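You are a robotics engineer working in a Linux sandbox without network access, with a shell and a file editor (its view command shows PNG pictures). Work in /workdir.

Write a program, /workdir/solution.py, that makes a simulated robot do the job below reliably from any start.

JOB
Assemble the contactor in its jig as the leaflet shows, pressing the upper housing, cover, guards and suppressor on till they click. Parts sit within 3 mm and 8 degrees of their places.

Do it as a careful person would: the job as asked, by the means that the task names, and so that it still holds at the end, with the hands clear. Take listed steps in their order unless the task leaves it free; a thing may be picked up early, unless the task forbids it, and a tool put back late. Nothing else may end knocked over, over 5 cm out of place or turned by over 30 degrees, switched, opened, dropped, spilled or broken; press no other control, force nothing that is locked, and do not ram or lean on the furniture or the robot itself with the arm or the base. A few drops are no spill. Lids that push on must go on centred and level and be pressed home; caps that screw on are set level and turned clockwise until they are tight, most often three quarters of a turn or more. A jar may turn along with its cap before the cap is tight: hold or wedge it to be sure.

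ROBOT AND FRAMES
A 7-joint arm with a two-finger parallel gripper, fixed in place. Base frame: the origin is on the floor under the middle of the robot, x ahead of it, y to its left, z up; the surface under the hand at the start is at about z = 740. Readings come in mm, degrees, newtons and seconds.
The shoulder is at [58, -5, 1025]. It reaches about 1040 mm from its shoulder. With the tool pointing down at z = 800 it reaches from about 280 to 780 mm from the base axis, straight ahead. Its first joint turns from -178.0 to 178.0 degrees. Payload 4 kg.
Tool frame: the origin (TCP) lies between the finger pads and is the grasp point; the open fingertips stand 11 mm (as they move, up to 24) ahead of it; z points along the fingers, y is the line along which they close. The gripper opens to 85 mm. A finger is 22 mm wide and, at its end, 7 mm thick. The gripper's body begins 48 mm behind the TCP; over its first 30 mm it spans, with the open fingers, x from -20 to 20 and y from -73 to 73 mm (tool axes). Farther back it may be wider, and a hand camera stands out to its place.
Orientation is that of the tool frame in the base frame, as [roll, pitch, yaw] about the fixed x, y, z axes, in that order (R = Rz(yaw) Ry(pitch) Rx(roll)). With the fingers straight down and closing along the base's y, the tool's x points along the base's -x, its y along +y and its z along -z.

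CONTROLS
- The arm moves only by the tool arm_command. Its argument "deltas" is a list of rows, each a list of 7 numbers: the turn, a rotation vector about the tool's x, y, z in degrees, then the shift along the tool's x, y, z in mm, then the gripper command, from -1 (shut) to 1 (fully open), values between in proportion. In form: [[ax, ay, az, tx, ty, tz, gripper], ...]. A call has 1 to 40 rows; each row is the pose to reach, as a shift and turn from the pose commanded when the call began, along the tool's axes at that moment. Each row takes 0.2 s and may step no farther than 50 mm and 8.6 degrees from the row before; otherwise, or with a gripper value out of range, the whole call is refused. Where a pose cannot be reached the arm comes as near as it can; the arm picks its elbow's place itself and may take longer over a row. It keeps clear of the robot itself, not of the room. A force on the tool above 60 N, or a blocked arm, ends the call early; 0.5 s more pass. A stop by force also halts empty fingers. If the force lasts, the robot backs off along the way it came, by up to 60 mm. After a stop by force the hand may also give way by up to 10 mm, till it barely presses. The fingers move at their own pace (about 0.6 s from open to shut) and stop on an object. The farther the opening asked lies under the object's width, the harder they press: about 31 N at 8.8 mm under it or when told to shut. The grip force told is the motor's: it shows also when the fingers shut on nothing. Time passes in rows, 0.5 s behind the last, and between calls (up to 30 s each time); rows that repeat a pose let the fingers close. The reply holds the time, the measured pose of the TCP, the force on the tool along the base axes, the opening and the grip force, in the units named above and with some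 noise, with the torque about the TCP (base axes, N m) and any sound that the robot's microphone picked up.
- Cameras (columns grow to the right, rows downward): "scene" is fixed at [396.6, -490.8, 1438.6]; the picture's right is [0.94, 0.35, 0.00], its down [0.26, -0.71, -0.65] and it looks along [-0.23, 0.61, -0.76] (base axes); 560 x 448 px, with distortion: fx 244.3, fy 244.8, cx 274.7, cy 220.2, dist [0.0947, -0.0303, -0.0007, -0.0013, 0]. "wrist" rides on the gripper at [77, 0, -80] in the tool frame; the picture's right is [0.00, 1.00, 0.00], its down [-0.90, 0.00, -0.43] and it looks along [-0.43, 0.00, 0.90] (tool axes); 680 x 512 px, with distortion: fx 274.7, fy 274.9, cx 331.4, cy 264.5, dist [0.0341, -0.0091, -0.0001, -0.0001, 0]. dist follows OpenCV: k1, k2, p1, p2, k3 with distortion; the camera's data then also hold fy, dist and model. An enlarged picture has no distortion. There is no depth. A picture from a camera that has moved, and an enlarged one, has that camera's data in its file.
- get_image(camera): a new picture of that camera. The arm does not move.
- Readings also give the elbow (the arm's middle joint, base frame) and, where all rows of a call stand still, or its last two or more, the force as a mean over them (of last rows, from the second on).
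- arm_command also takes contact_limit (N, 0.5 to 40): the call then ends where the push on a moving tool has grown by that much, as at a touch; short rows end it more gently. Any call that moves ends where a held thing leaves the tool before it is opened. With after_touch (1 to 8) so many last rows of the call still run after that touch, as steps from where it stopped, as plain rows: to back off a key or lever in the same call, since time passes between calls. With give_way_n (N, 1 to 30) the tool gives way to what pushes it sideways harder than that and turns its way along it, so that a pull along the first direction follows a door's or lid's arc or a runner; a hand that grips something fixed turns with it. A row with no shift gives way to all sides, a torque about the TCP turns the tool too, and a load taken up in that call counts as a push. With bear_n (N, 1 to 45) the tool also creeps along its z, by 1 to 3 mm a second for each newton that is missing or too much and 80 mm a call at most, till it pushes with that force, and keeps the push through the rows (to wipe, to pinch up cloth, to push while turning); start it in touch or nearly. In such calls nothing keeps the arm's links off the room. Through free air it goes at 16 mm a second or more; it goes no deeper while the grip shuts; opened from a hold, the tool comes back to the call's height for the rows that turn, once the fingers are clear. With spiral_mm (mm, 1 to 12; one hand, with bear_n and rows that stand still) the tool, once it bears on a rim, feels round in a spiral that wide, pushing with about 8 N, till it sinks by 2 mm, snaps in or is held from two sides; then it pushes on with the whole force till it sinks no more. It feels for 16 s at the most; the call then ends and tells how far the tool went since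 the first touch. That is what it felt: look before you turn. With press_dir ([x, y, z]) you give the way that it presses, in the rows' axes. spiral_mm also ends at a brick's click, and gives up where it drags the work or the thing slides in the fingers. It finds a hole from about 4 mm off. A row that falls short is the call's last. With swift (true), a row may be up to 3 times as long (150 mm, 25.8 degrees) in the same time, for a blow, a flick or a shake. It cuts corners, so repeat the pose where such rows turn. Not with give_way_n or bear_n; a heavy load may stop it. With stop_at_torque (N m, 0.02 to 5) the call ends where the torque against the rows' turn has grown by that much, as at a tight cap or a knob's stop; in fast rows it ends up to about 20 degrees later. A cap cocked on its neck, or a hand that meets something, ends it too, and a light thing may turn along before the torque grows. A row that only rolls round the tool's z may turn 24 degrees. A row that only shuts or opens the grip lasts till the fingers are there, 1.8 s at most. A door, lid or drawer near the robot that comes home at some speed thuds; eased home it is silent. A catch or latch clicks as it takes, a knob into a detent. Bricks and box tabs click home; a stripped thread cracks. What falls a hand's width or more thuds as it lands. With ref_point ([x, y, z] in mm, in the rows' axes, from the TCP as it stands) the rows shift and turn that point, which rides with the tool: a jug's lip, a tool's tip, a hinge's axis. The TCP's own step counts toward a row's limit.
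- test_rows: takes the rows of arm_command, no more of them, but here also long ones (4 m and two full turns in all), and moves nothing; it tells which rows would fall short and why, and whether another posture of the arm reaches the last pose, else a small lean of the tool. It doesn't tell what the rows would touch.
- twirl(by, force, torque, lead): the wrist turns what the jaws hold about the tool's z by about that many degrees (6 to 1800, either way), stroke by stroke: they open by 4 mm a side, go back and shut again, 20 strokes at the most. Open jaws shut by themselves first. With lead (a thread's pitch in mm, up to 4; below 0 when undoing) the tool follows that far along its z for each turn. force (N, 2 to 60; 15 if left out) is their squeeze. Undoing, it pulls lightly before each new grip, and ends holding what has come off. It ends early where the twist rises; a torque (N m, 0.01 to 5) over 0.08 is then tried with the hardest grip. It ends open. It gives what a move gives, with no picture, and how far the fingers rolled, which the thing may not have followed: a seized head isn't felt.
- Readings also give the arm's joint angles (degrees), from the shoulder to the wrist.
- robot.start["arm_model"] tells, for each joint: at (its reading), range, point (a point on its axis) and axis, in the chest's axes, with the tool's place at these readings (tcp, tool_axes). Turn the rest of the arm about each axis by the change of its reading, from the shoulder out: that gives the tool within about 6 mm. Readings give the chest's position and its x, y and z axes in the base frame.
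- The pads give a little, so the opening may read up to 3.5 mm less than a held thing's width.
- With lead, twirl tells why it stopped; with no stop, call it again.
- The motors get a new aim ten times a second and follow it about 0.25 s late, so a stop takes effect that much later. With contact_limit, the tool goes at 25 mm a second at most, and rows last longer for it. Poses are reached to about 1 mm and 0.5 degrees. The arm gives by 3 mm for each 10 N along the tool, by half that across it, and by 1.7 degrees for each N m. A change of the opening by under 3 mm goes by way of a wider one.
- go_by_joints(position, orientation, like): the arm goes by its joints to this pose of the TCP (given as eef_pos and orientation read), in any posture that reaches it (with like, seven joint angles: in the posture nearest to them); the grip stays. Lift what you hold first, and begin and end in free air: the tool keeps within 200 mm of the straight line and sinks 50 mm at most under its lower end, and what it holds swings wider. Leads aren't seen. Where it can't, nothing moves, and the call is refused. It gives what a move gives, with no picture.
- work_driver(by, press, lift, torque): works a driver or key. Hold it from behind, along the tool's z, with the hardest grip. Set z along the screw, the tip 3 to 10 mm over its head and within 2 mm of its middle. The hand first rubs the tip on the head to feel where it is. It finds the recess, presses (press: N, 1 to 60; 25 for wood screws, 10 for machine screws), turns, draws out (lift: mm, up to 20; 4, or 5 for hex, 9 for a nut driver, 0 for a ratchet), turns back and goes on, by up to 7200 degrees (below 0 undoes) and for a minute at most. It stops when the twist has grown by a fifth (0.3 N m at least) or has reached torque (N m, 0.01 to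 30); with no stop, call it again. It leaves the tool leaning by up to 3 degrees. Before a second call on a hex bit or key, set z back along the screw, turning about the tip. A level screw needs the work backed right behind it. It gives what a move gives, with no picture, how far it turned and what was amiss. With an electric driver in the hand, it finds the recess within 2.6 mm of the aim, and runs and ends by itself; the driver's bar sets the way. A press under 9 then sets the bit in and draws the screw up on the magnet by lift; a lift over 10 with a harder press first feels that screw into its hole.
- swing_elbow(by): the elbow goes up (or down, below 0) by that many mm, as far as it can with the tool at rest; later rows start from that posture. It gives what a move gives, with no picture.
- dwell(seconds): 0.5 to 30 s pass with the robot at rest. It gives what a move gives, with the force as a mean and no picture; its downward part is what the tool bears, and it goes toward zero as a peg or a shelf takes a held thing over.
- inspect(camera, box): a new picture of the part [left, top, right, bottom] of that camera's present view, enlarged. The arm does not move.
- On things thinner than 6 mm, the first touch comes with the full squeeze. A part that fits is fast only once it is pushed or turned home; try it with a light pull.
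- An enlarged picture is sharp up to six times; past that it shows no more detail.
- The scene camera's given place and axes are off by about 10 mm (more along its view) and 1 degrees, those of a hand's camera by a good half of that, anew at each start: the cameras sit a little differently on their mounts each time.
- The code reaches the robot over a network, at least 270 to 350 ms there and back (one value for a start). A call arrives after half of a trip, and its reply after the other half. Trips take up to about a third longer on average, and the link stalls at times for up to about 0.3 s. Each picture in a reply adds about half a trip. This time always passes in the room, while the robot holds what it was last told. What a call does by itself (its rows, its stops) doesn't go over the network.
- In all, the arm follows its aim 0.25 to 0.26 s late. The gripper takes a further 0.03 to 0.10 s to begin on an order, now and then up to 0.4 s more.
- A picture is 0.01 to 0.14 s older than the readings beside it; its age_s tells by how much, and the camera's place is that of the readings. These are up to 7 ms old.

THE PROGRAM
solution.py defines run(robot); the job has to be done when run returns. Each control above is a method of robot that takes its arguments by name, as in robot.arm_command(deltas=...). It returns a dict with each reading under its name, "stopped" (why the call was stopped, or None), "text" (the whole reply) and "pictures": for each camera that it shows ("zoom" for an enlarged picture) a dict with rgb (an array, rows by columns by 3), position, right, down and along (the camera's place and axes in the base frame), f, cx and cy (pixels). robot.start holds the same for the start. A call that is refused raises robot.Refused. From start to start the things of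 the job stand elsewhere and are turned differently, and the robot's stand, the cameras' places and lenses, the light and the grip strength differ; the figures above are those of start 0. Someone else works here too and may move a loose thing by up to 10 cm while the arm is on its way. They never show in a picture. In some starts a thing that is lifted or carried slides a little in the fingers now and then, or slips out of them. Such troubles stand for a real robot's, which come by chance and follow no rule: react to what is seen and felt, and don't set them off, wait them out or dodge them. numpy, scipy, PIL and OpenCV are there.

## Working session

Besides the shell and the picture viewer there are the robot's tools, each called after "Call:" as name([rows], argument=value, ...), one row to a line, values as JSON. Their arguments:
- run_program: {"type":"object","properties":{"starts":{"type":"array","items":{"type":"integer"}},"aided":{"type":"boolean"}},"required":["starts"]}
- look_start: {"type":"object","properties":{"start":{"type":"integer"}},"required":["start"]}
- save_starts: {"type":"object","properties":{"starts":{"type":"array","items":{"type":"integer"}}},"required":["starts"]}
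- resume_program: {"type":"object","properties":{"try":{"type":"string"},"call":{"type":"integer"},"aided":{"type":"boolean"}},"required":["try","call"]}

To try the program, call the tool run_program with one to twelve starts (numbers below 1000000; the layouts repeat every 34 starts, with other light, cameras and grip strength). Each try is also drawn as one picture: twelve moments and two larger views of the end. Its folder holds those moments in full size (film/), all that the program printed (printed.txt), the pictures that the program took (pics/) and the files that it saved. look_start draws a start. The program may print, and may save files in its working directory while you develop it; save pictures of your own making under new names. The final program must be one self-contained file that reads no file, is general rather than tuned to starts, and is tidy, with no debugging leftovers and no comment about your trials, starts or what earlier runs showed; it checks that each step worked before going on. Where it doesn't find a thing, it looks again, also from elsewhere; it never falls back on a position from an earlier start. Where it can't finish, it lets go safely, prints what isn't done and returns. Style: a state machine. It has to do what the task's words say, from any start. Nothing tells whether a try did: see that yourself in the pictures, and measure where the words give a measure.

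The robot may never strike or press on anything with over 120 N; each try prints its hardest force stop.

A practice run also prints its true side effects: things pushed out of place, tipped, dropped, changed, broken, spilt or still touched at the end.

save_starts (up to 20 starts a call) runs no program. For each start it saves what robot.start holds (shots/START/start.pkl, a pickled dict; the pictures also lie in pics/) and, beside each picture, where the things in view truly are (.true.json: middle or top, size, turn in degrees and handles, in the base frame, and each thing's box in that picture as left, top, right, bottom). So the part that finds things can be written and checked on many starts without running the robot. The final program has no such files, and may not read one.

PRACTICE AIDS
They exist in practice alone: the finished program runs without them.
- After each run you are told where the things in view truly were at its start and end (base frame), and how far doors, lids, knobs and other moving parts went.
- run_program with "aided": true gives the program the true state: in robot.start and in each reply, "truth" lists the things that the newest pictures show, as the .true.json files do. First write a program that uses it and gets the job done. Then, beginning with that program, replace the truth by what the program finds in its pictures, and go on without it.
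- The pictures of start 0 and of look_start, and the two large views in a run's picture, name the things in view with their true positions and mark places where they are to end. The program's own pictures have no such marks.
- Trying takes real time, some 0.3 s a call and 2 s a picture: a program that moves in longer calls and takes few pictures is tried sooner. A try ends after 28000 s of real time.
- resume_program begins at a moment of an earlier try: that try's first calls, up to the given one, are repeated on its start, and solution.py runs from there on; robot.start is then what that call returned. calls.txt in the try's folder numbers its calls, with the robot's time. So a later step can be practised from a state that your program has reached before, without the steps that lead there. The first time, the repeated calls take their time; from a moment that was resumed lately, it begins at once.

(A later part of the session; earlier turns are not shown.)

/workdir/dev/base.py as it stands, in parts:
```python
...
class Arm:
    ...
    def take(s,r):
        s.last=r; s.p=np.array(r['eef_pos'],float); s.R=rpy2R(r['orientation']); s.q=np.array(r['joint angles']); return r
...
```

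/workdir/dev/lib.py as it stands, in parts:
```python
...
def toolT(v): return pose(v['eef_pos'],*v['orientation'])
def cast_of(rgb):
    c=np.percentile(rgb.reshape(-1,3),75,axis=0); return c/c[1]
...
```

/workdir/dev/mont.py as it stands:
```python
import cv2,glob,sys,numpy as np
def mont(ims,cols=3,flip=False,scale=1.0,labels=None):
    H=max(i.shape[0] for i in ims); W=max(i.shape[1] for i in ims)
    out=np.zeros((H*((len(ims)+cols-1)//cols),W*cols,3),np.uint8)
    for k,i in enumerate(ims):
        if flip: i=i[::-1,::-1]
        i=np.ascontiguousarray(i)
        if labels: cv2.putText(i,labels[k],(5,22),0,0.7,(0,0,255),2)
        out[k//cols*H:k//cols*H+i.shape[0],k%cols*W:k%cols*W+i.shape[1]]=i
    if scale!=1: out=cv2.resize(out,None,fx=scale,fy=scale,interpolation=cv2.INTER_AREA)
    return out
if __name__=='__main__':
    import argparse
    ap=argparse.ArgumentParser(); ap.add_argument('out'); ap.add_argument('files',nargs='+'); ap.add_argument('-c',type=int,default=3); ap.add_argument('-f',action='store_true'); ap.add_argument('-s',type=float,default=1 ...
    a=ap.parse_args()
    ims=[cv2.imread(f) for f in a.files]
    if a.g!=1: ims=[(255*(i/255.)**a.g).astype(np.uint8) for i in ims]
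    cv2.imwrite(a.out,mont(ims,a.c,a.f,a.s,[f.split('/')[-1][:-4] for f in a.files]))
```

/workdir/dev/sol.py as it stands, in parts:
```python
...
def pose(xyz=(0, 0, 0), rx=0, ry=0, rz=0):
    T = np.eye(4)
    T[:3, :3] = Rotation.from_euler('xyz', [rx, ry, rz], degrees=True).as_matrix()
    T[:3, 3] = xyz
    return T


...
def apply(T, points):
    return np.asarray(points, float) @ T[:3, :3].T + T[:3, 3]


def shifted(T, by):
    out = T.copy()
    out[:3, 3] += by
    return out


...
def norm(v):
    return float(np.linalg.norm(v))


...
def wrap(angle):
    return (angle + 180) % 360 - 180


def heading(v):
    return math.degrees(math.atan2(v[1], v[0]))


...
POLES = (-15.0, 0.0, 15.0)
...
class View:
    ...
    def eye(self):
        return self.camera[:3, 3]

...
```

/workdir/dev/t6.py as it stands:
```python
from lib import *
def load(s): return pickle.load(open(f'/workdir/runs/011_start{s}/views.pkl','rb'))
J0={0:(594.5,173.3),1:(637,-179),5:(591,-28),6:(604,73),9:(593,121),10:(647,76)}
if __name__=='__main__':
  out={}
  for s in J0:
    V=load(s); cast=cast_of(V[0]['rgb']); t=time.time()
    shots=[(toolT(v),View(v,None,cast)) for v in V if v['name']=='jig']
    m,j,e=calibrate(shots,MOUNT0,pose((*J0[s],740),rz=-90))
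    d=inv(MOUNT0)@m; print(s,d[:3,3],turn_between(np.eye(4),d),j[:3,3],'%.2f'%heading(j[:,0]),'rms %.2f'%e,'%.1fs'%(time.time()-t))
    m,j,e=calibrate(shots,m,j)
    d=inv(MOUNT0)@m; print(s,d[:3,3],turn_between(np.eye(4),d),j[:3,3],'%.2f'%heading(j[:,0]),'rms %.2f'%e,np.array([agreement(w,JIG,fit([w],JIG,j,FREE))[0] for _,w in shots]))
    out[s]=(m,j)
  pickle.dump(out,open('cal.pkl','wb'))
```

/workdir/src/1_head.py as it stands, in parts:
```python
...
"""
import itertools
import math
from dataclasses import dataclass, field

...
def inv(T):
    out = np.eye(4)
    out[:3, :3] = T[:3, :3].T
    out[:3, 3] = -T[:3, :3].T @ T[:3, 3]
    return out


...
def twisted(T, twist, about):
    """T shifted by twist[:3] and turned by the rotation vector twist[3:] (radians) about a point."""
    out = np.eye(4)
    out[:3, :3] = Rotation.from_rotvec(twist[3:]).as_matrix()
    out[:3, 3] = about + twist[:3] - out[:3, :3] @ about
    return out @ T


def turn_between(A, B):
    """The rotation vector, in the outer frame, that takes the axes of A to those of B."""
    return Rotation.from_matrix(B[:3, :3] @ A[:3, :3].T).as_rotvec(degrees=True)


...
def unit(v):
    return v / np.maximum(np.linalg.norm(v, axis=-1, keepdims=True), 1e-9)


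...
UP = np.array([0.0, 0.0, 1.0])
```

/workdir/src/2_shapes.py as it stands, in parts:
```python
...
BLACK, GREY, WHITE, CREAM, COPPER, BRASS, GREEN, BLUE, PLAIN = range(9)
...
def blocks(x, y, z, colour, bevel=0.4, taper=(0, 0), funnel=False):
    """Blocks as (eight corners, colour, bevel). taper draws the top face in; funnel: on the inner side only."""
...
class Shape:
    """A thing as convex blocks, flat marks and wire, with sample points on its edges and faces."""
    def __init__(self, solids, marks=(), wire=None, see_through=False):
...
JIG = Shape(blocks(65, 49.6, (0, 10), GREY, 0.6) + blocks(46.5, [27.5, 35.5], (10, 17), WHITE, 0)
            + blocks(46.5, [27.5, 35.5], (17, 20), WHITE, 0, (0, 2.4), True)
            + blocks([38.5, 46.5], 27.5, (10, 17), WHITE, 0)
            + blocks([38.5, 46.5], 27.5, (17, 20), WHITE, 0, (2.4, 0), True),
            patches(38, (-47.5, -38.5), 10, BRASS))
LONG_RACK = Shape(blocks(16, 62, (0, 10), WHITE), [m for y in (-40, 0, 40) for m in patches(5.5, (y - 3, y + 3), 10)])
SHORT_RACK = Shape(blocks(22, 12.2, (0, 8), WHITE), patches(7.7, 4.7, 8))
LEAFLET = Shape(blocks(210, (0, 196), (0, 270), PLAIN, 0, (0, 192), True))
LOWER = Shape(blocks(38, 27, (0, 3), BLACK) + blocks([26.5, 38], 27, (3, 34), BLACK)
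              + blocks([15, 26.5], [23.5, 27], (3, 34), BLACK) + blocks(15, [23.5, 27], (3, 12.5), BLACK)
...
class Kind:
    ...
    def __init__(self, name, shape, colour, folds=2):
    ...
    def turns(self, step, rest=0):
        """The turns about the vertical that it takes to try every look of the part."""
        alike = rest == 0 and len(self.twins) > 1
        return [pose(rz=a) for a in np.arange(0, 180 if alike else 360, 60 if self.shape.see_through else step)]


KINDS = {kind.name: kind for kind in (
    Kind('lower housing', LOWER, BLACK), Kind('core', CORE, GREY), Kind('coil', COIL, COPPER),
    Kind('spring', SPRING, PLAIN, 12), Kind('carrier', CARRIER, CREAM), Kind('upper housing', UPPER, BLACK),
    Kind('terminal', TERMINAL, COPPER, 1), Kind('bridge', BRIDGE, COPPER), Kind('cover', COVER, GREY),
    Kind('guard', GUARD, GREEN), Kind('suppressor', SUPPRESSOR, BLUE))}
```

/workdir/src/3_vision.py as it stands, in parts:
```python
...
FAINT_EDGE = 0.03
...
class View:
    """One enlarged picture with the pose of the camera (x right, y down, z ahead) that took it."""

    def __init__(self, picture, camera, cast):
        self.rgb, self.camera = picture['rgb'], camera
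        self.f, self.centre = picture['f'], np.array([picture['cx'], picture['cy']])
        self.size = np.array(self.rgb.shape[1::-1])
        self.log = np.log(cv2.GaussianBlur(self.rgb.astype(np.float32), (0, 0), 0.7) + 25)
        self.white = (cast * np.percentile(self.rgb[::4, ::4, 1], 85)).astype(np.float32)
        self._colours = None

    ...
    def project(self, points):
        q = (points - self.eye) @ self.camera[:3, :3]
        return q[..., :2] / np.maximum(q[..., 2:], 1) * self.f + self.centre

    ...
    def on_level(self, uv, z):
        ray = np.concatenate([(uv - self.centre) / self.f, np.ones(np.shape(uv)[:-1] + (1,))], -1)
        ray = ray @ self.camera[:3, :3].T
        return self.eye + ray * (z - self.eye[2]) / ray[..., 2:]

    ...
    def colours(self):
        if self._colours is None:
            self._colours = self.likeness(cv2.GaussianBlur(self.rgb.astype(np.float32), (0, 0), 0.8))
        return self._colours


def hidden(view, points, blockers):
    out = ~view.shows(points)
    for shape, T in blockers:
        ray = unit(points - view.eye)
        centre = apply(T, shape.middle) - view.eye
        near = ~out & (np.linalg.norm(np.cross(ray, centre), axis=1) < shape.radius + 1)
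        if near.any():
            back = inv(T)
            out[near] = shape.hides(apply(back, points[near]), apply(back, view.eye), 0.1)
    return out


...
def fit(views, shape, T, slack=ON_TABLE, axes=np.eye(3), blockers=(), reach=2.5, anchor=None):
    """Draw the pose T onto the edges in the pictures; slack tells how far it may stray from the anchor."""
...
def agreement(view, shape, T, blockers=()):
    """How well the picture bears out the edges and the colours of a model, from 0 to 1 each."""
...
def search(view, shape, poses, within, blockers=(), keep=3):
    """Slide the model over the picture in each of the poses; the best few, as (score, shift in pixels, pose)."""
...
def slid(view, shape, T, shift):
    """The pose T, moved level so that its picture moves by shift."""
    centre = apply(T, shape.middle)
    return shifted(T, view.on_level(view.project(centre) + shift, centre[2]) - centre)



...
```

```bash
cd /workdir && python3 - <<'E'
s=open('src/2_shapes.py').read()
s=s.replace("LOWER = Shape(","""FINGER = Shape(blocks(11, (0, 7), (-37.5, 0), PLAIN) + blocks(8, (7, 13), (-45, -7.5), PLAIN)
               + blocks(14, (0, 33), (-75, -37.5), PLAIN))
LOWER = Shape(""",1)
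s+='''

@dataclass(eq=False)
class Thing:
    """A part as last seen."""
    kind: Kind
    pose: np.ndarray
    score: float = 0.0

    @property
    def middle(self):
        return apply(self.pose, self.kind.shape.middle)

    @property
    def body(self):
        return self.kind.shape, self.pose

    def overlaps(self, other):
        """Whether two sightings claim the same room."""
        if norm(self.middle - other.middle) > self.kind.shape.radius + other.kind.shape.radius:
            return False
        for a, b in ((self, other), (other, self)):
            points = apply(inv(b.pose) @ a.pose, a.kind.shape.skin[::8])
            if np.mean(np.all((points > b.kind.shape.bounds[0] - 1) & (points < b.kind.shape.bounds[1] + 1), 1)) > 0.25:
                return True
        return False


def fingertip(opening):
    """How far the fingertips stand ahead of the TCP."""
    return math.sqrt(57.15 ** 2 - (opening / 2 - 5.5) ** 2) - 32.9


def fingers(tool, opening):
    return [(FINGER, tool @ pose(rz=side) @ pose((0, opening / 2, fingertip(opening)))) for side in (0, 180)]
'''
open('src/2_shapes.py','w').write(s)
s=open('src/3_vision.py').read()
s=s.replace("def __init__(self, picture, camera, cast):\n        self.rgb, self.camera = picture['rgb'], camera","def __init__(self, picture, camera, cast, hand=()):\n        self.rgb, self.camera, self.hand = picture['rgb'], camera, list(hand)")
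s=s.replace("    for shape, T in blockers:\n        ray","    for shape, T in view.hand + list(blockers):\n        ray")
s+='''

def covered(view, bodies, grow):
    """A mask of the picture: where the given bodies stand, grown by so many pixels."""
    mask = np.zeros(view.rgb.shape[:2], np.uint8)
    for shape, T in bodies:
        for block in apply(T, shape.corners):
            if ((block - view.eye) @ view.camera[:3, 2]).min() > 5:
                cv2.fillConvexPoly(mask, cv2.convexHull(view.project(block).round().astype(np.int32)), 1)
    return cv2.dilate(mask, np.ones((2 * grow + 1,) * 2, np.uint8)) > 0


def peaks(image, width, floor, apart, most):
    """The highest spots of an image, smoothed over width, that lie apart from each other."""
    image = cv2.GaussianBlur(image.astype(np.float32), (0, 0), width / 2.5)
    found = []
    while len(found) < most and image.max() > floor:
        v, u = np.unravel_index(image.argmax(), image.shape)
        found.append(np.array([u, v], float))
        cv2.circle(image, (int(u), int(v)), int(apart), 0, -1)
    return found


def clues(view, kind, level, free, by_colour):
    """Places where a part may lie: patches of its colour, or else anything that stands out."""
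    scale = view.scale(view.on_level(view.centre * 0 + view.size / 2, level))
    if by_colour:
        found = peaks(view.colours[kind.colour] * free, scale * kind.colour_area ** 0.5, 0.2,
                      scale * kind.shape.radius * 0.8, 10)
    else:
        gx, gy = cv2.Sobel(view.log, -1, 1, 0) / 4, cv2.Sobel(view.log, -1, 0, 1) / 4
        steps = np.sqrt((gx * gx + gy * gy).mean(2)) > 1.5 * FAINT_EDGE
        found = peaks(steps * free, scale * 28, 0.05, scale * 24, 8)
    return [view.on_level(uv, level + kind.shape.bounds[1, 2] * 0.6) for uv in found]


def grade(views, shape, T, blockers=()):
    return float(np.mean([np.dot(agreement(view, shape, T, blockers), (0.7, 0.3)) for view in views]))


def match(view, kind, poses, within, blockers=(), keep=2):
    """The best sighting of a part that lies level in about one of the poses."""
    best = Thing(kind, poses[0])
    for _, shift, T in search(view, kind.shape, poses, within, blockers, keep):
        T = fit([view], kind.shape, slid(view, kind.shape, T, shift), blockers=blockers)
        best = max(best, Thing(kind, T, grade([view], kind.shape, T, blockers)), key=lambda thing: thing.score)
    return best


def lying(kind, place, level, rests, step=15):
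    """Poses of a part in the given rests, turned every way, with its middle over a place."""
    poses = [turn @ kind.rests[rest] for rest in rests for turn in kind.turns(step, rest)]
    return [shifted(T, np.r_[place[:2] - apply(T, kind.shape.middle)[:2], level]) for T in poses]


def sightings(view, kind, level, free, by_colour, rests):
    """All that may be a part of this kind in the free part of a picture."""
    found = [match(view, kind, lying(kind, place, level, rests), 0.5 * kind.shape.radius + 5)
             for place in clues(view, kind, level, free, by_colour)]
    return [thing for thing in found if not hidden(view, apply(thing.pose, kind.shape.corners.reshape(-1, 3)), ()).any()]
'''
open('src/3_vision.py','w').write(s)
E
cd dev && cat > t9.py <<'E'
from t6 import *
import json
cal=pickle.load(open('cal.pkl','rb'))
NM={'lower housing':'lower housing','magnet core':'core','copper coil':'coil','return spring':'spring','contact carrier':'carrier','brass terminal':'terminal','contact bridge':'bridge','upper housing':'upper housing','arc cover':'cover','finger guard':'guard'}
for s in [int(a) for a in sys.argv[1].split(',')]:
    V=load(s); m,j=cal[s]; ws=[View(v,toolT(v)@m,cast_of(V[0]['rgb']),fingers(toolT(v),85)) for v in V if v['name']=='survey']
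    tr=json.load(open(f'/workdir/shots/{s}/pics/000_scene.true.json'))['things']
    w=View(V[0],toolT(V[0])@m,cast_of(V[0]['rgb']))
    f=search(w,LEAFLET,[j@pose((0,185,0),rz=a) for a in np.arange(-6,6.1,1)],45,keep=1)[0]
    fix=[(JIG,j),(LONG_RACK,j@pose((265,-50,0))),(SHORT_RACK,j@pose((0,120,0))),(LEAFLET,slid(w,LEAFLET,f[2],f[1]))]
    lev=j[2,3]; t=time.time(); found=[]
    def free(w,extra=()):
        uv=np.stack(np.meshgrid(np.arange(680),np.arange(513)),-1); p=apply(inv(j),w.on_level(uv,lev))
        return ~covered(w,fix+w.hand+list(extra),4)&(p[...,0]<396)&(p[...,0]>-480)
    def nms(c):
        keep=[]
        for a in sorted(c,key=lambda a:-a.score):
            if not any(a.overlaps(b) for b in keep): keep.append(a)
        return keep
    for w in ws:
        fr=free(w)
        for k in KINDS.values():
            if k.colour!=PLAIN: found+=sightings(w,k,lev,fr,True,[0])
    n=len(found); keep=nms(found); t1=time.time()-t
    for w in ws:
        fr=free(w,[a.body for a in keep if a.score>.5])
        for k in ('spring','coil'): found+=sightings(w,KINDS[k],lev,fr,False,[0])
    keep=nms(found)
    print('start',s,n,len(found),'%.1f %.1fs'%(t1,time.time()-t))
    for k in KINDS.values():
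        o=[]
        for a in keep:
            if a.kind is k:
                d=[(norm(a.middle[:2]-q['centre'][:2]),q) for q in tr if NM[q['name']]==k.name]; d=min(d,key=lambda x:x[0]) if d else (99,None)
                o.append('%.2f'%a.score+('(%.1f,%.0f)'%(d[0],wrap((heading(a.pose[:,0])-d[1]['yaw'])*len(k.twins))/len(k.twins)) if d[0]<15 else '[%d,%d]'%tuple(apply(inv(j),a.middle)[:2])))
        print('  ',k.name,' '.join(o))
E
python3 t9.py 0,1,5,6,9,10
```

```text
start 0 197 282 30.9 40.6s
   lower housing 0.81(0.5,0)
   core 0.64(0.4,-0) 0.48[-96,51] 0.38[140,177] 0.37[-133,60] 0.36[-118,-184] 0.34[-238,219] 0.34[-170,-148] 0.34[-148,173] 0.28[116,-256]
   coil 0.79(0.7,0) 0.52[263,-8] 0.52[261,-93] 0.49[-166,93] 0.45[263,-44] 0.44[174,203] 0.42[175,246] 0.40[10,90] 0.39[316,-153] 0.39[367,-25] 0.35[228,-16] 0.34[-82,16] 0.34[-47,76] 0.34[276,-184] 0.33[-261,81] 0.33[125,-224] 0.33[325,168] 0.32[-181,-189] 0.32[229,112] 0.28[166,-43] 0.26[-129,119] 0.23[-164,41]
   spring 0.57(0.3,1) 0.23[-104,87] 0.22[-54,41]
   carrier 0.73(1.0,-0)
   upper housing 0.71(1.1,1)
   terminal 0.80(0.1,-0) 0.79(0.1,-0) 0.76(0.5,-0) 0.74(0.2,-0) 0.71(0.9,0) 0.67(0.6,-2)
   bridge 0.82(0.6,1) 0.82(1.0,-0) 0.45(2.9,-9)
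   cover 0.31[-42,-150] 0.24[221,-64]
   guard 0.86[259,104] 0.83[334,134]
   suppressor 0.79[175,-75]
start 1 199 256 38.7 48.5s
   lower housing 0.72(0.6,-0)
   core 0.52(0.4,-0) 0.44[111,84] 0.39[141,84] 0.39[84,92] 0.33[-223,249] 0.32[-136,179] 0.31[-119,-144] 0.31[-177,-184]
   coil 0.69(0.5,1) 0.38[-47,-127] 0.38[84,32] 0.37[225,-25] 0.34[-233,75] 0.34[319,49] 0.32[157,-84] 0.31[-283,75] 0.30[160,51] 0.30[-177,88] 0.30[47,69] 0.29[-189,-213] 0.28[-192,-158] 0.27[103,133] 0.27[145,-141]
   spring 0.39(0.7,-0)
   carrier 0.68(0.4,0)
   upper housing 0.77(0.7,-0)
   terminal 0.73(0.4,0) 0.70(1.2,0) 0.69(0.4,-0) 0.69(0.6,-1) 0.66(0.9,0) 0.65(0.3,2)
   bridge 0.64(0.2,0) 0.64(0.3,-0) 0.59(1.0,1)
   cover 0.30[-166,7] 0.29[-48,-189] 0.28[-102,-239] 0.19[155,-311]
   guard 0.76[-63,99] 0.75[337,18]
   suppressor 0.72[-137,88]
start 5 222 267 45.7 57.7s
   lower housing 0.60(2.3,-2)
   core 0.70(0.3,-0) 0.37[-259,18] 0.36[-146,108] 0.36[-302,32] 0.35[-165,64] 0.35[-77,112] 0.35[-214,267] 0.32[-288,87]
   coil 0.73(0.5,-0) 0.43[263,-66] 0.36[-130,-16] 0.35[-45,74] 0.34[271,-231] 0.33[-56,122] 0.32[-170,120] 0.32[232,72] 0.31[170,-260] 0.31[87,36] 0.24[89,-62]
   spring 0.62(1.1,-2) 0.36[-135,61] 0.34[-83,82] 0.30[-103,110]
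   carrier 0.72(0.3,-0)
   upper housing 
   terminal 0.80(0.2,0) 0.79(0.7,1) 0.78(0.8,-0) 0.76(0.3,0) 0.75(0.9,1) 0.50[246,96]
   bridge 0.83(0.5,1) 0.78(0.7,0)
   cover 0.75(0.7,-0) 0.43[-87,34] 0.32[-86,175] 0.31[-157,171]
   guard 0.85[295,-215] 0.83[337,-10]
   suppressor 0.83[211,-176]
start 6 191 268 32.1 42.4s
   lower housing 0.72(0.5,-0)
   core 0.61(0.8,-1) 0.54[-181,82] 0.46[-138,122] 0.46[-170,113] 0.36[-120,145] 0.31[-98,178] 0.29[-429,6]
   coil 0.75(0.6,-0) 0.55[262,-93] 0.49[263,-26] 0.39[232,81] 0.38[72,-73] 0.36[-15,80] 0.35[-171,175] 0.34[33,-79] 0.33[317,92] 0.30[-190,151] 0.25[-139,-164] 0.24[-105,-176]
   spring 0.52(0.4,-2) 0.28[-113,-140] 0.22[-52,43]
   carrier 
   upper housing 
   terminal 0.74(0.5,0) 0.72(0.8,0) 0.69(0.8,-1) 0.68(0.5,-0) 0.47(1.0,-1)
   bridge 0.74(0.4,-0) 0.68(0.7,-0) 0.67(0.9,1)
   cover 0.72(0.3,-0) 0.35[136,172] 0.27[-226,247] 0.24[-387,-57]
   guard 0.79[318,57] 0.77[43,-113]
   suppressor 0.80[230,43]
start 9 198 271 44.9 60.9s
   lower housing 
   core 0.60(0.5,-0) 0.40[-187,69] 0.38[-208,-147] 0.34[-118,184] 0.33[-143,182] 0.32[-349,-28] 0.31[112,-157] 0.30[192,-71] 0.28[-149,23]
   coil 0.73(0.2,1) 0.55[261,-94] 0.54[263,-9] 0.42[225,209] 0.42[218,241] 0.37[-1,80] 0.37[4,110] 0.35[227,-28] 0.34[-147,102] 0.33[-228,82] 0.31[206,-79] 0.31[139,-64] 0.31[329,66] 0.31[-45,38] 0.30[-276,-145] 0.29[-241,21] 0.26[126,-208] 0.24[170,-171]
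   spring 0.31[-177,20] 0.28[-152,66] 0.28[-206,33] 0.27[-176,45] 0.18[-5,45] 0.12[249,199]
   carrier 0.75(0.6,0)
   upper housing 0.54(2.8,-1)
   terminal 0.72(0.7,1) 0.71(0.2,0) 0.70(0.6,1) 0.70(0.3,0) 0.68(0.1,0) 0.67(0.9,0)
   bridge 0.77(0.3,1) 0.76(0.4,-0) 0.53(3.3,-0)
   cover 0.73(0.5,0) 0.25[-55,140] 0.22[-106,40]
   guard 0.75[171,-73] 0.74[131,-163]
   suppressor 0.65[31,71]
start 10 184 253 37.5 52.9s
   lower housing 0.63(0.6,-1) 0.39[-290,-119]
   core 0.51[-298,-163] 0.38[-267,-92] 0.32[-304,-185] 0.30[-135,192] 0.30[-143,-291] 0.23[130,-13]
   coil 0.72(0.9,0) 0.43[264,1] 0.39[54,187] 0.39[-235,-137] 0.39[81,-7] 0.39[242,66] 0.37[230,-12] 0.37[45,38] 0.37[-10,-66] 0.36[0,76] 0.35[78,-152] 0.34[-248,-165] 0.33[-230,29] 0.33[-46,37] 0.33[314,147] 0.33[269,126] 0.31[-168,73]
   spring 0.44[-248,132] 0.23[-178,-288]
   carrier 0.69(0.2,0)
   upper housing 
   terminal 0.75(1.4,2) 0.73(0.2,0) 0.73(0.7,-0) 0.71(0.8,-1) 0.69(1.5,-0)
   bridge 0.79(0.3,-1) 0.64(0.9,-0) 0.61(0.9,-0)
   cover 0.70(0.5,-0) 0.31[134,179] 0.27[-114,-18]
   guard 0.81[37,-93] 0.77(0.8,-0)
   suppressor 0.73[82,160]
```

```bash
cd /workdir && cat > src/4_bench.py <<'E'


# ---------------------------------------------------------------- the bench and the order of work

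@dataclass(frozen=True)
class Step:
    """One part to put in: the step whose part takes it (None: the jig) and its seat in that part's frame."""
    kind: Kind
    host: int | None
    seat: np.ndarray
    entry: float            # how far above the seat the part meets the first rim
    click: bool = False


def step(name, host, xyz, entry, turn=0, click=False):
    return Step(KINDS[name], host, pose(xyz, rz=turn), entry, click)


STEPS = [step('lower housing', None, (0, 0, 10), 10), step('core', 0, (0, 0, 3), 43), step('coil', 1, (0, 0, 10), 20),
         step('spring', 2, (0, 0, 19), 4), step('carrier', 0, (0, 0, 46), 2), step('upper housing', 0, (0, 0, 34), 45, click=True),
         *(step('terminal', 5, (27 * side, y * side, 24), 6, 90 - 90 * side) for side in (1, -1) for y in POLES),
         *(step('bridge', 4, (0, y, 25), 8) for y in POLES),
         step('cover', 5, (0, 0, 30), 10, click=True),
         *(step('guard', 5, (35.5 * side, 0, 30), 11, click=True) for side in (1, -1)),
         step('suppressor', 15, (0, 0, 25), 5, click=True)]

WORK_AREA = np.array([[-480, -420], [396, 330]])        # in the jig's frame
SURVEY_ORDER = ('guard', 'suppressor', 'upper housing', 'lower housing', 'carrier', 'terminal', 'bridge', 'coil',
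                'cover', 'core', 'spring')


def sure(thing):
    return thing.score > (0.38 if thing.kind.shape.see_through else 0.58)


class Bench:
    """What is known of the table: its fixtures, the loose parts and the parts that are in place."""

    def __init__(self, jig):
        self.jig, self.level = jig, jig[2, 3]
        self.fixtures = [(JIG, jig), (LONG_RACK, jig @ pose((265, -50, 0))), (SHORT_RACK, jig @ pose((0, 120, 0))),
                         (LEAFLET, jig @ pose((0, 185, 0)))]
        self.seated, self.sighted = [], []

    def find_leaflet(self, view):
        shape, T = self.fixtures[-1]
        for _, shift, T in search(view, shape, [T @ pose(rz=a) for a in range(-8, 9)], 50, keep=1):
            self.fixtures[-1] = shape, slid(view, shape, T, shift)

    def needed(self, kind):
        return sum(step.kind is kind for step in STEPS[len(self.seated):])

    def loose(self, kind=None):
        """The likeliest sightings, as many of each kind as are still needed."""
        kinds = [kind] if kind else KINDS.values()
        return [t for kind in kinds for t in [t for t in self.sighted if t.kind is kind][:self.needed(kind)]]

    def missing(self, kind):
        return self.needed(kind) - sum(sure(thing) for thing in self.loose(kind))

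    def bodies(self, but=None):
        return self.fixtures + [thing.body for thing in self.seated + self.loose() if thing is not but]

    def add(self, things):
        """Take in sightings; of two that claim the same room, the better one stays."""
        kept = []
        for thing in sorted(self.sighted + things, key=lambda thing: -thing.score):
            if thing.score > 0.3 and not any(thing.overlaps(other) for other in kept):
                kept.append(thing)
        self.sighted = kept

    def forget(self, thing):
        self.sighted = [other for other in self.sighted if other is not thing]

    def read(self, views):
        """Look through pictures for the parts that are missing: upright ones first, then fallen ones."""
        areas = []
        for view in views:
            pixels = np.stack(np.meshgrid(*(np.arange(n) for n in view.size)), -1)
            place = apply(inv(self.jig), view.on_level(pixels, self.level))[..., :2]
            areas.append(np.all((place > WORK_AREA[0]) & (place < WORK_AREA[1]), -1)
                         & ~covered(view, self.fixtures + view.hand + [thing.body for thing in self.seated], 3))
        for upright, by_colour in itertools.product((True, False), (True, False)):
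            for kind in (KINDS[name] for name in SURVEY_ORDER):
                for view, area in zip(views, areas):
                    if self.missing(kind) and not (by_colour and kind.colour == PLAIN):
                        free = area & ~covered(view, [thing.body for thing in self.sighted if sure(thing)], 5)
                        rests = [0] if upright else range(1, len(kind.rests))
                        self.add(sightings(view, kind, self.level, free, by_colour, rests))

    def seat(self):
        """Where the next part goes."""
        step = STEPS[len(self.seated)]
        return self.host()[1] @ step.seat

    def host(self):
        host = STEPS[len(self.seated)].host
        return self.fixtures[0] if host is None else self.seated[host].body

    def top(self):
        """The height of the assembly."""
        return max(apply(T, shape.bounds)[:, 2].max() for shape, T in [self.fixtures[0]] + [t.body for t in self.seated])
E
cat > src/5_plan.py <<'E'


# ---------------------------------------------------------------- the hand's room and reach

DOWN = pose(rx=180)
SHOULDER, WRIST_TO_TCP = np.array([58.0, 0.0, 1025.0]), 309.5
UPPER_ARM, FOREARM = 420.8, 314.4
WIDEST = 85.0


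def tool_pose(place, yaw, pitch=0):
    """The tool pointing down with its camera toward yaw; pitch swings the fingers to the camera's side."""
    return pose(place, rz=yaw) @ DOWN @ pose(ry=pitch)


def wrist_of(T):
    return T[..., :3, 3] - WRIST_TO_TCP * T[..., :3, 2] - SHOULDER


def swing_and_twist(T):
    """A tool pose as its lean (a level rotation vector) and its yaw, counted from the arm's own direction."""
    axis = np.cross(-UP, T[:3, 2])
    swing = unit(axis) * math.atan2(norm(axis), -T[2, 2])
    yaw = heading(Rotation.from_rotvec(-swing).apply(T[:3, 0]))
    return swing, wrap(yaw - heading(wrist_of(T)))


def reachable(T, spare=0.0):
    wrist = wrist_of(T)
    span = norm(wrist)
    if not 285 + spare < span < 722 - spare or math.hypot(*wrist[:2]) < 270:
        return False
    drop = math.acos((span ** 2 + FOREARM ** 2 - UPPER_ARM ** 2) / (2 * span * FOREARM)) - math.asin(wrist[2] / span)
    forearm = np.r_[unit(wrist[:2]) * math.cos(drop), -math.sin(drop)]
    return forearm @ T[:3, 2] > math.cos(math.radians(105)) and abs(swing_and_twist(T)[1]) < 166 - spare / 3


def between(A, B, pitch=40.0):
    """Poses on the straight way from A to B, turning the way round that the wrist allows."""
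    (swing_a, twist_a), (swing_b, twist_b) = swing_and_twist(A), swing_and_twist(B)
    yaw_a, yaw_b = twist_a + heading(wrist_of(A)), twist_b + heading(wrist_of(B))
    turn = abs(yaw_b - yaw_a) + math.degrees(norm(swing_b - swing_a))
    count = max(1, math.ceil(norm(B[:3, 3] - A[:3, 3]) / pitch), math.ceil(turn / 7.5))
    poses = []
    for t in np.arange(1, count + 1) / count:
        T = tool_pose(A[:3, 3] + t * (B[:3, 3] - A[:3, 3]), yaw_a + t * (yaw_b - yaw_a))
        poses.append(twisted(T, np.r_[0, 0, 0, swing_a + t * (swing_b - swing_a)], T[:3, 3]))
    return poses


def hand_boxes(shut, opened):
    """The room that one half (y > 0) of the hand sweeps between two openings, as low and high corners."""
    tip, out = fingertip(shut), opened / 2
    return np.array([[(-11, shut / 2, tip - 38), (11, out + 7, tip)],
                     [(-8, shut / 2, tip - 50), (8, out + 13, tip - 7.5)],
                     [(-17, 0, -50), (17, out + 36, fingertip(opened) - 30)],
                     [(-24, 0, -80), (24, max(out + 36, 50), -44)],
                     [(-52, 0, -WRIST_TO_TCP), (52, 62, -74)],
                     [(20, 0, -110), (99, 26, -66)],
                     [(-74, 0, -200), (114, 30, -84)]], float)


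def box_corners(boxes):
    """The outer corners of both halves of the hand."""
    return np.array([(box[i, 0], side * box[1, 1], box[k, 2])
                     for box in boxes for i in (0, 1) for k in (0, 1) for side in (-1, 1)])


class Obstacles:
    """The skins of all that stands on the table, for telling how near the hand comes to them."""

    def __init__(self, bench, but=None):
        self.level = bench.level
        bodies = bench.bodies(but)
        self.skins = [apply(T, shape.skin).astype(np.float32) for shape, T in bodies]
        self.doubt = [8.0 if shape is LEAFLET else 0.0 for shape, _ in bodies]
        self.middles = np.array([apply(T, shape.middle) for shape, T in bodies])
        self.radii = np.array([shape.radius for shape, _ in bodies])

    @staticmethod
    def _gap(points, boxes):
        points = np.c_[points[:, 0], np.abs(points[:, 1]), points[:, 2]]
        outside = np.maximum(np.maximum(boxes[:, :1] - points, points - boxes[:, 1:]), 0)
        return np.sqrt(np.square(outside).sum(2).min(0))

    def clearance(self, T, boxes, enough=4.0, every=1):
        least = min(enough, apply(T, box_corners(boxes))[:, 2].min() - self.level)
        back, boxes = inv(T).astype(np.float32), boxes.astype(np.float32)
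        gaps = self._gap(apply(back, self.middles), boxes) - self.radii - self.doubt
        for i in np.argsort(gaps):
            if least <= 0 or gaps[i] > least:
                break
            points = self.skins[i][::every] @ back[:3, :3].T + back[:3, 3]
            points = points[(points[:, 2] < boxes[:, 1, 2].max() + 12 + enough) & (np.abs(points[:, :2]).max(1) < 135)]
            if len(points):
                least = min(least, float(self._gap(points, boxes).min()) - self.doubt[i])
        return least


# ---------------------------------------------------------------- grasps

@dataclass
class Grasp:
    tool: np.ndarray        # the tool's pose in the part's frame
    width: float
    cost: float


def pinches(kind, axis, angle):
    """The ways to pinch a part along one of its axes, coming from one direction round that axis."""
    u, v = (k for k in range(3) if k != axis)
    filled = np.moveaxis(kind.filled, axis, 2)
    stride = 2 if kind.shape.radius > 40 else 1
    iu, iv = (i[::stride * 2 - 1] for i in np.nonzero(filled.any(2)))
    high = np.where(filled[iu, iv], kind.axes[axis] + 0.5, -np.inf).max(1)
    low = np.where(filled[iu, iv], kind.axes[axis] - 0.5, np.inf).min(1)
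    ahead, closing, cells = np.zeros(3), np.eye(3)[axis], np.zeros((len(iu), 3))
    ahead[[u, v]] = math.sin(math.radians(angle)), -math.cos(math.radians(angle))
    cells[:, u], cells[:, v] = kind.axes[u][iu], kind.axes[v][iv]
    side = np.cross(closing, ahead)
    depth, offset = cells @ ahead, cells @ side
    found = []
    for middle in kind.centre @ side + np.arange(-16, 17) * 1.25 * stride:
        near, beside = np.abs(offset - middle) < 20, np.abs(offset - middle) < 12.5
        if not beside.any():
            continue
        tips = np.arange(depth[beside].min() + 2.5, min(depth[beside].max() + 3, depth[near].min() + 30), stride)
        swept = beside & (depth < tips[:, None] + 0.6)
        outer, inner = np.where(swept, high, -np.inf).max(1), np.where(swept, low, np.inf).min(1)
        touch = ((np.abs(offset - middle) < 10.5) & (depth < tips[:, None])
                 & (high > outer[:, None] - 0.5) & (low < inner[:, None] + 0.5))
        for tip, cell, a, b in zip(tips, touch, inner, outer):
            area = cell.sum() * (stride * 2 - 1)
            if area < 14 or not 4 < b - a < 70:
                continue
            tall, broad = (math.sqrt(12 * x[cell].var() + 1) for x in (depth, offset))
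            cost = (12 / min(tall, 12) + 12 / min(broad, 14) + 30 / min(area, 120)
                    + 0.10 * abs(offset[cell].mean() - kind.centre @ side) + 0.05 * abs(offset[cell].mean() - middle)
                    + 0.15 * max(0, tip - depth[cell].mean() - 8) + 0.02 * abs(tip - depth[cell].max()))
            place = closing * (a + b) / 2 + side * middle + ahead * (tip - fingertip(b - a))
            found.append((cost, np.c_[np.c_[side, closing, ahead, place].T, [0, 0, 0, 1]].T, b - a))
    found.sort(key=lambda f: f[0])
    from_above = ahead[2] < -0.9
    return [Grasp(T @ pose(rz=turn), width, cost)
            for cost, T, width in found[:300 if from_above else 50] for turn in (0, 180)]


class Grasps:
    """All grasps of a kind of part."""

    def __init__(self, kind):
        self.all = [g for axis in range(3) for angle in range(0, 360, 10) for g in pinches(kind, axis, angle)]
        self.tools = np.array([g.tool for g in self.all])
        self.costs = np.array([g.cost for g in self.all])
        corners = {w: box_corners(hand_boxes(w, w + 12)) for w in {g.width for g in self.all}}
        self.corners = np.array([apply(g.tool, corners[g.width]) for g in self.all], np.float32)

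    def leans(self, T):
        return np.degrees(np.arccos(np.clip(-self.tools[:, :3, 2] @ T[2, :3], -1, 1)))

    def above_table(self, T, level):
        """Which grasps keep the hand off the table, and not too slanted, with the part in the pose T."""
        return ((self.corners @ T[2, :3].astype(np.float32)).min(1) + T[2, 3] > level + 1.4) & (self.leans(T) < 56)


grasps_of = functools.cache(Grasps)


@dataclass
class Plan:
    """How to move a part from where it lies to a goal: its seat, or a place on the table."""
    grasp: Grasp
    opening: float          # of the fingers as they come down
    goal: np.ndarray
    final: bool
    cost: float
    gap: float = 0.0        # how far above the seat the fingers have to let go


RELEASE = 6.0               # by how much the fingers open to let a part go in its seat
STANDOFF = 45.0             # from how far the hand comes straight at a part


def backed(T, by):
    return T @ pose((0, 0, -by))


class Planner:
    """Finds the cheapest way to get a loose part nearer to its seat."""

    def __init__(self, bench, thing, twins):
        self.bench, self.thing, self.kind, self.twins = bench, thing, thing.kind, twins
        self.grasps, self.obstacles = grasps_of(thing.kind), Obstacles(bench, thing)

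    def _taking(self, grasp, T):
        """The cost and the opening for a grasp of the part in the pose T on the table; None if it is barred."""
        tool = T @ grasp.tool
        if reachable(tool) and reachable(backed(tool, STANDOFF)) and reachable(shifted(tool, STANDOFF * UP)):
            for extra, play in ((0, 14), (0.7, 9), (2, 6)):
                opening = min(grasp.width + play, WIDEST)
                room = self.obstacles.clearance(tool, hand_boxes(grasp.width, opening))
                if room > 1.3:
                    return extra + 0.3 * max(0, 3 - room) + (swing_and_twist(tool)[1] / 170) ** 4, opening
        return None

    def _seating(self, grasp):
        """The cost, goal and gap for putting the part into its seat with a grasp; None if it is barred."""
        step, boxes = STEPS[len(self.bench.seated)], hand_boxes(grasp.width, grasp.width + RELEASE)
        options = []
        for goal in (self.bench.seat() @ twin for twin in self.twins):
            tool = goal @ grasp.tool
            if tool[2, 2] < -0.9 and reachable(tool) and reachable(shifted(tool, 70 * UP)):
                options.append(((swing_and_twist(tool)[1] / 150) ** 2, goal))
        best = None
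        for turning, goal in sorted(options, key=lambda option: option[0])[:2]:
            for gap in (0,) if step.click else (0, 1.5, 3):
                room = self.obstacles.clearance(shifted(goal @ grasp.tool, gap * UP), boxes)
                cost = turning + 0.6 * gap + 1.2 * max(0, 2.5 - room)
                if room > 0.9 and gap <= step.entry / 2 and (best is None or cost < best[0]):
                    best = cost, goal, gap
                if room > 2.5:
                    break
        return best

    def direct(self, T):
        """The plan that takes the part from the pose T straight to its seat."""
        slant = self.grasps.leans(np.eye(4))
        costs = self.grasps.costs + 0.08 * slant + 0.02 * self.grasps.leans(T)
        usable = np.flatnonzero((slant < 21) & self.grasps.above_table(T, self.bench.level))
        best = None
        for i, twin in sorted(itertools.product(usable, self.twins[:3] if self.kind.shape.see_through else [np.eye(4)]),
                              key=lambda pair: costs[pair[0]]):
            if best and costs[i] >= best.cost - 0.2:
                break
            grasp = Grasp(twin @ self.grasps.all[i].tool, self.grasps.all[i].width, costs[i])
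            taking = self._taking(grasp, T)
            seating = taking and self._seating(grasp)
            if seating and (best is None or costs[i] + taking[0] + seating[0] < best.cost):
                best = Plan(grasp, taking[1], seating[1], True, costs[i] + taking[0] + seating[0], seating[2])
        return best

    def _clearings(self):
        """The three roomiest places on the table that lie handy to the arm."""
        skins = np.concatenate([skin[::25, :2] for skin in self.obstacles.skins])
        places = [apply(self.bench.jig, (x, y, 0)) for x in range(-280, 281, 20) for y in range(-220, 101, 20)]
        merits = [min(np.linalg.norm(skins - p[:2], axis=1).min(), 80 + self.kind.shape.radius)
                  - 0.25 * abs(norm(p[:2] - SHOULDER[:2]) - 450) - 0.03 * norm(p - self.thing.middle) for p in places]
        chosen = []
        for i in np.argsort(merits)[::-1]:
            if all(norm(places[i] - other) > 90 for other in chosen):
                chosen.append(places[i])
        return chosen[:3]

    def _stages(self):
        """The rests, each with the number of further turns that it takes to get the part upright from it."""
        fits = [[self.grasps.above_table(rest @ twin, 0) for twin in self.kind.twins[:2]] for rest in self.kind.rests]
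        turns = {0: 0}
        for count, (i, j) in itertools.product((1, 2), itertools.permutations(range(len(fits)), 2)):
            if i not in turns and turns.get(j) == count - 1 and any((fits[i][0] & other).any() for other in fits[j]):
                turns[i] = count
        return sorted(turns.items(), key=lambda item: item[1])

    def detour(self):
        """The plan that sets the part down where, and so that, it is easier to take."""
        T, level = self.thing.pose, self.bench.level
        clearings, here = self._clearings(), self.grasps.above_table(T, level)
        for rest, _ in self._stages():
            options = []
            for twin in self.kind.twins[:1] if rest == 0 else self.kind.twins[:2]:
                lie = self.kind.rests[rest] @ twin
                costs = self.grasps.costs + (self.grasps.leans(T) / 35) ** 2 + (self.grasps.leans(lie) / 35) ** 2
                options += [(costs[i], i, lie) for i in np.flatnonzero(here & self.grasps.above_table(lie, 0))]
            best = None
            for cost, i, lie in sorted(options, key=lambda option: option[0]):
                if best and cost >= best.cost - 0.5:
                    break
                grasp = self.grasps.all[i]
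                taking = self._taking(grasp, T)
                if taking and (best is None or cost + taking[0] < best.cost - 0.3):
                    goal = self._putting(grasp, lie, clearings, rest == 0)
                    if goal is not None:
                        best = Plan(grasp, taking[1], goal, False, cost + taking[0])
            if best:
                return best
        return None

    def _putting(self, grasp, lie, clearings, upright):
        """A pose on the table in which the part can be set down and, if upright, taken on to its seat."""
        for place in clearings:
            goals = [pose(place, rz=yaw) @ lie for yaw in range(0, 360, 30)]
            for goal in sorted(goals, key=lambda goal: abs(swing_and_twist(goal @ grasp.tool)[1])):
                tool = goal @ grasp.tool
                if (reachable(tool, 15) and reachable(backed(tool, STANDOFF), 15)
                        and self.obstacles.clearance(tool, hand_boxes(grasp.width, grasp.width + 20), 1.3) >= 1.3
                        and (not upright or self.direct(goal))):
                    return goal
        return None

    def best(self):
        plan = self.direct(self.thing.pose)
        if plan is None:
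            plan = self.detour()
        return plan


def route(start, goal, obstacles, boxes):
    """Poses from start to goal: up, across at the lowest height that is free, and down again."""
    def raised(T, floor):
        T = shifted(T, max(0, floor - apply(T, box_corners(boxes))[:, 2].min()) * UP)
        wrist = wrist_of(T)
        excess = math.hypot(*wrist[:2]) - math.sqrt(max(720 ** 2 - wrist[2] ** 2, 0))
        return shifted(T, np.r_[-unit(wrist[:2]) * max(excess, 0), 0])

    short = norm(goal[:2, 3] - start[:2, 3]) < 60 and norm(turn_between(start, goal)) < 20
    for height in ([0] if short else []) + list(range(62, 330, 20)):
        first, last = raised(start, obstacles.level + height), raised(goal, obstacles.level + height)
        across = between(first, last, 25)
        if all(obstacles.clearance(T, boxes, 10, 3) >= (10 if height else 4) for T in [first] + across):
            break
    legs = [(a, b) for a, b in ((start, first), (first, last), (last, goal)) if not np.allclose(a, b, atol=0.01)]
    return [T for a, b in legs for T in between(a, b)] or [goal]
E
sed -i 's/^import itertools/import functools\nimport itertools/; s/from dataclasses import dataclass, field/from dataclasses import dataclass/' src/1_head.py
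cd dev && cat > t10.py <<'E'
from lib import *
def desc(g):
    T=g.tool; tip=apply(T,(0,0,fingertip(g.width)))
    return 'close %s w%.0f ahead %s cam %s tip %s c%.1f'%('xyz'[np.abs(T[:3,1]).argmax()],g.width,T[:3,2],np.round(T[:3,0]).astype(int),tip,g.cost)
if __name__=='__main__':
  b=Bench(pose((595,173,740),rz=-90))
  for st in STEPS:
    t=time.time(); G=grasps_of(st.kind); t1=time.time()-t
    th=Thing(st.kind,pose((480,50,740),rz=20),.8); b.sighted=[th]
    t=time.time(); p=Planner(b,th,st.kind.twins).best()
    print(st.kind.name,len(G.all),'%.1f %.1fs'%(t1,time.time()-t),p and (desc(p.grasp),p.final,'gap',p.gap,'cost %.1f'%p.cost))
    b.seated.append(Thing(st.kind,b.seat()))
E
python3 t10.py
```

```text
lower housing 12454 7.9 0.0s ('close x w68 ahead [ 0.  0. -1.] cam [0 1 0] tip [ 0.  0. 35.] c2.2', True, 'gap', 0, 'cost 2.4')
core 15800 15.7 0.4s ('close y w16 ahead [ 0.  0. -1.] cam [1 0 0] tip [ 0.  0. 17.] c2.1', True, 'gap', 0, 'cost 2.3')
coil 15800 12.8 7.7s ('close y w38 ahead [-0.17  0.   -0.98] cam [1 0 0] tip [-0.3   0.   15.11] c5.5', True, 'gap', 0, 'cost 5.7')
spring 15800 12.4 184.1s ('close y w31 ahead [-0.34  0.   -0.94] cam [1 0 0] tip [-5.3   0.   10.72] c6.5', True, 'gap', 1.5, 'cost 9.2')
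carrier 15800 13.2 0.0s ('close x w52 ahead [ 0.  0. -1.] cam [0 1 0] tip [0. 0. 4.] c2.1', True, 'gap', 0, 'cost 2.3')
upper housing 9872 6.1 0.0s ('close y w54 ahead [ 0.  0. -1.] cam [1 0 0] tip [ 0.  0. 17.] c2.2', True, 'gap', 0, 'cost 2.4')
terminal 15442 10.0 1.1s ('close y w11 ahead [ 0.  0. -1.] cam [1 0 0] tip [8.78 0.   9.  ] c2.8', True, 'gap', 0, 'cost 3.3')
terminal 15442 0.0 2.2s ('close x w14 ahead [ 0.  0. -1.] cam [0 1 0] tip [ 8.  5. 10.] c3.5', True, 'gap', 0, 'cost 3.6')
terminal 15442 0.0 18.0s ('close x w14 ahead [ 0.  0. -1.] cam [0 1 0] tip [ 8.  5. 13.] c5.0', True, 'gap', 1.5, 'cost 6.1')
terminal 15442 0.0 1.1s ('close y w11 ahead [ 0.  0. -1.] cam [1 0 0] tip [8.78 0.   9.  ] c2.8', True, 'gap', 0, 'cost 3.1')
terminal 15442 0.0 2.5s ('close x w14 ahead [ 0.  0. -1.] cam [ 0 -1  0] tip [ 8.  5. 10.] c3.5', True, 'gap', 0, 'cost 3.5')
terminal 15442 0.0 22.4s ('close x w14 ahead [ 0.  0. -1.] cam [ 0 -1  0] tip [ 8.  5. 13.] c5.0', True, 'gap', 1.5, 'cost 6.0')
bridge 15800 10.7 0.7s ('close y w8 ahead [ 0.  0. -1.] cam [1 0 0] tip [ 0.  0. 11.] c2.4', True, 'gap', 0, 'cost 2.6')
bridge 15800 0.0 3.5s ('close x w12 ahead [ 0.  0. -1.] cam [ 0 -1  0] tip [ 0.  -2.5 11. ] c3.1', True, 'gap', 0, 'cost 3.1')
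bridge 15800 0.0 3.6s ('close x w12 ahead [ 0.  0. -1.] cam [ 0 -1  0] tip [ 0.  -2.5 11. ] c3.1', True, 'gap', 0, 'cost 3.1')
cover 15800 35.2 0.1s ('close x w50 ahead [ 0.  0. -1.] cam [0 1 0] tip [ 0.  0. 18.] c2.1', True, 'gap', 0, 'cost 2.3')
guard 15800 19.1 1.1s ('close y w54 ahead [ 0.  0. -1.] cam [1 0 0] tip [-3.75  0.    7.  ] c2.4', True, 'gap', 0, 'cost 2.6')
guard 15800 0.0 1.1s ('close y w54 ahead [ 0.  0. -1.] cam [1 0 0] tip [3.75 0.   7.  ] c2.4', True, 'gap', 0, 'cost 2.6')
suppressor 15800 11.7 0.0s ('close x w28 ahead [ 0.  0. -1.] cam [0 1 0] tip [0. 0. 8.] c2.1', True, 'gap', 0, 'cost 2.3')
```

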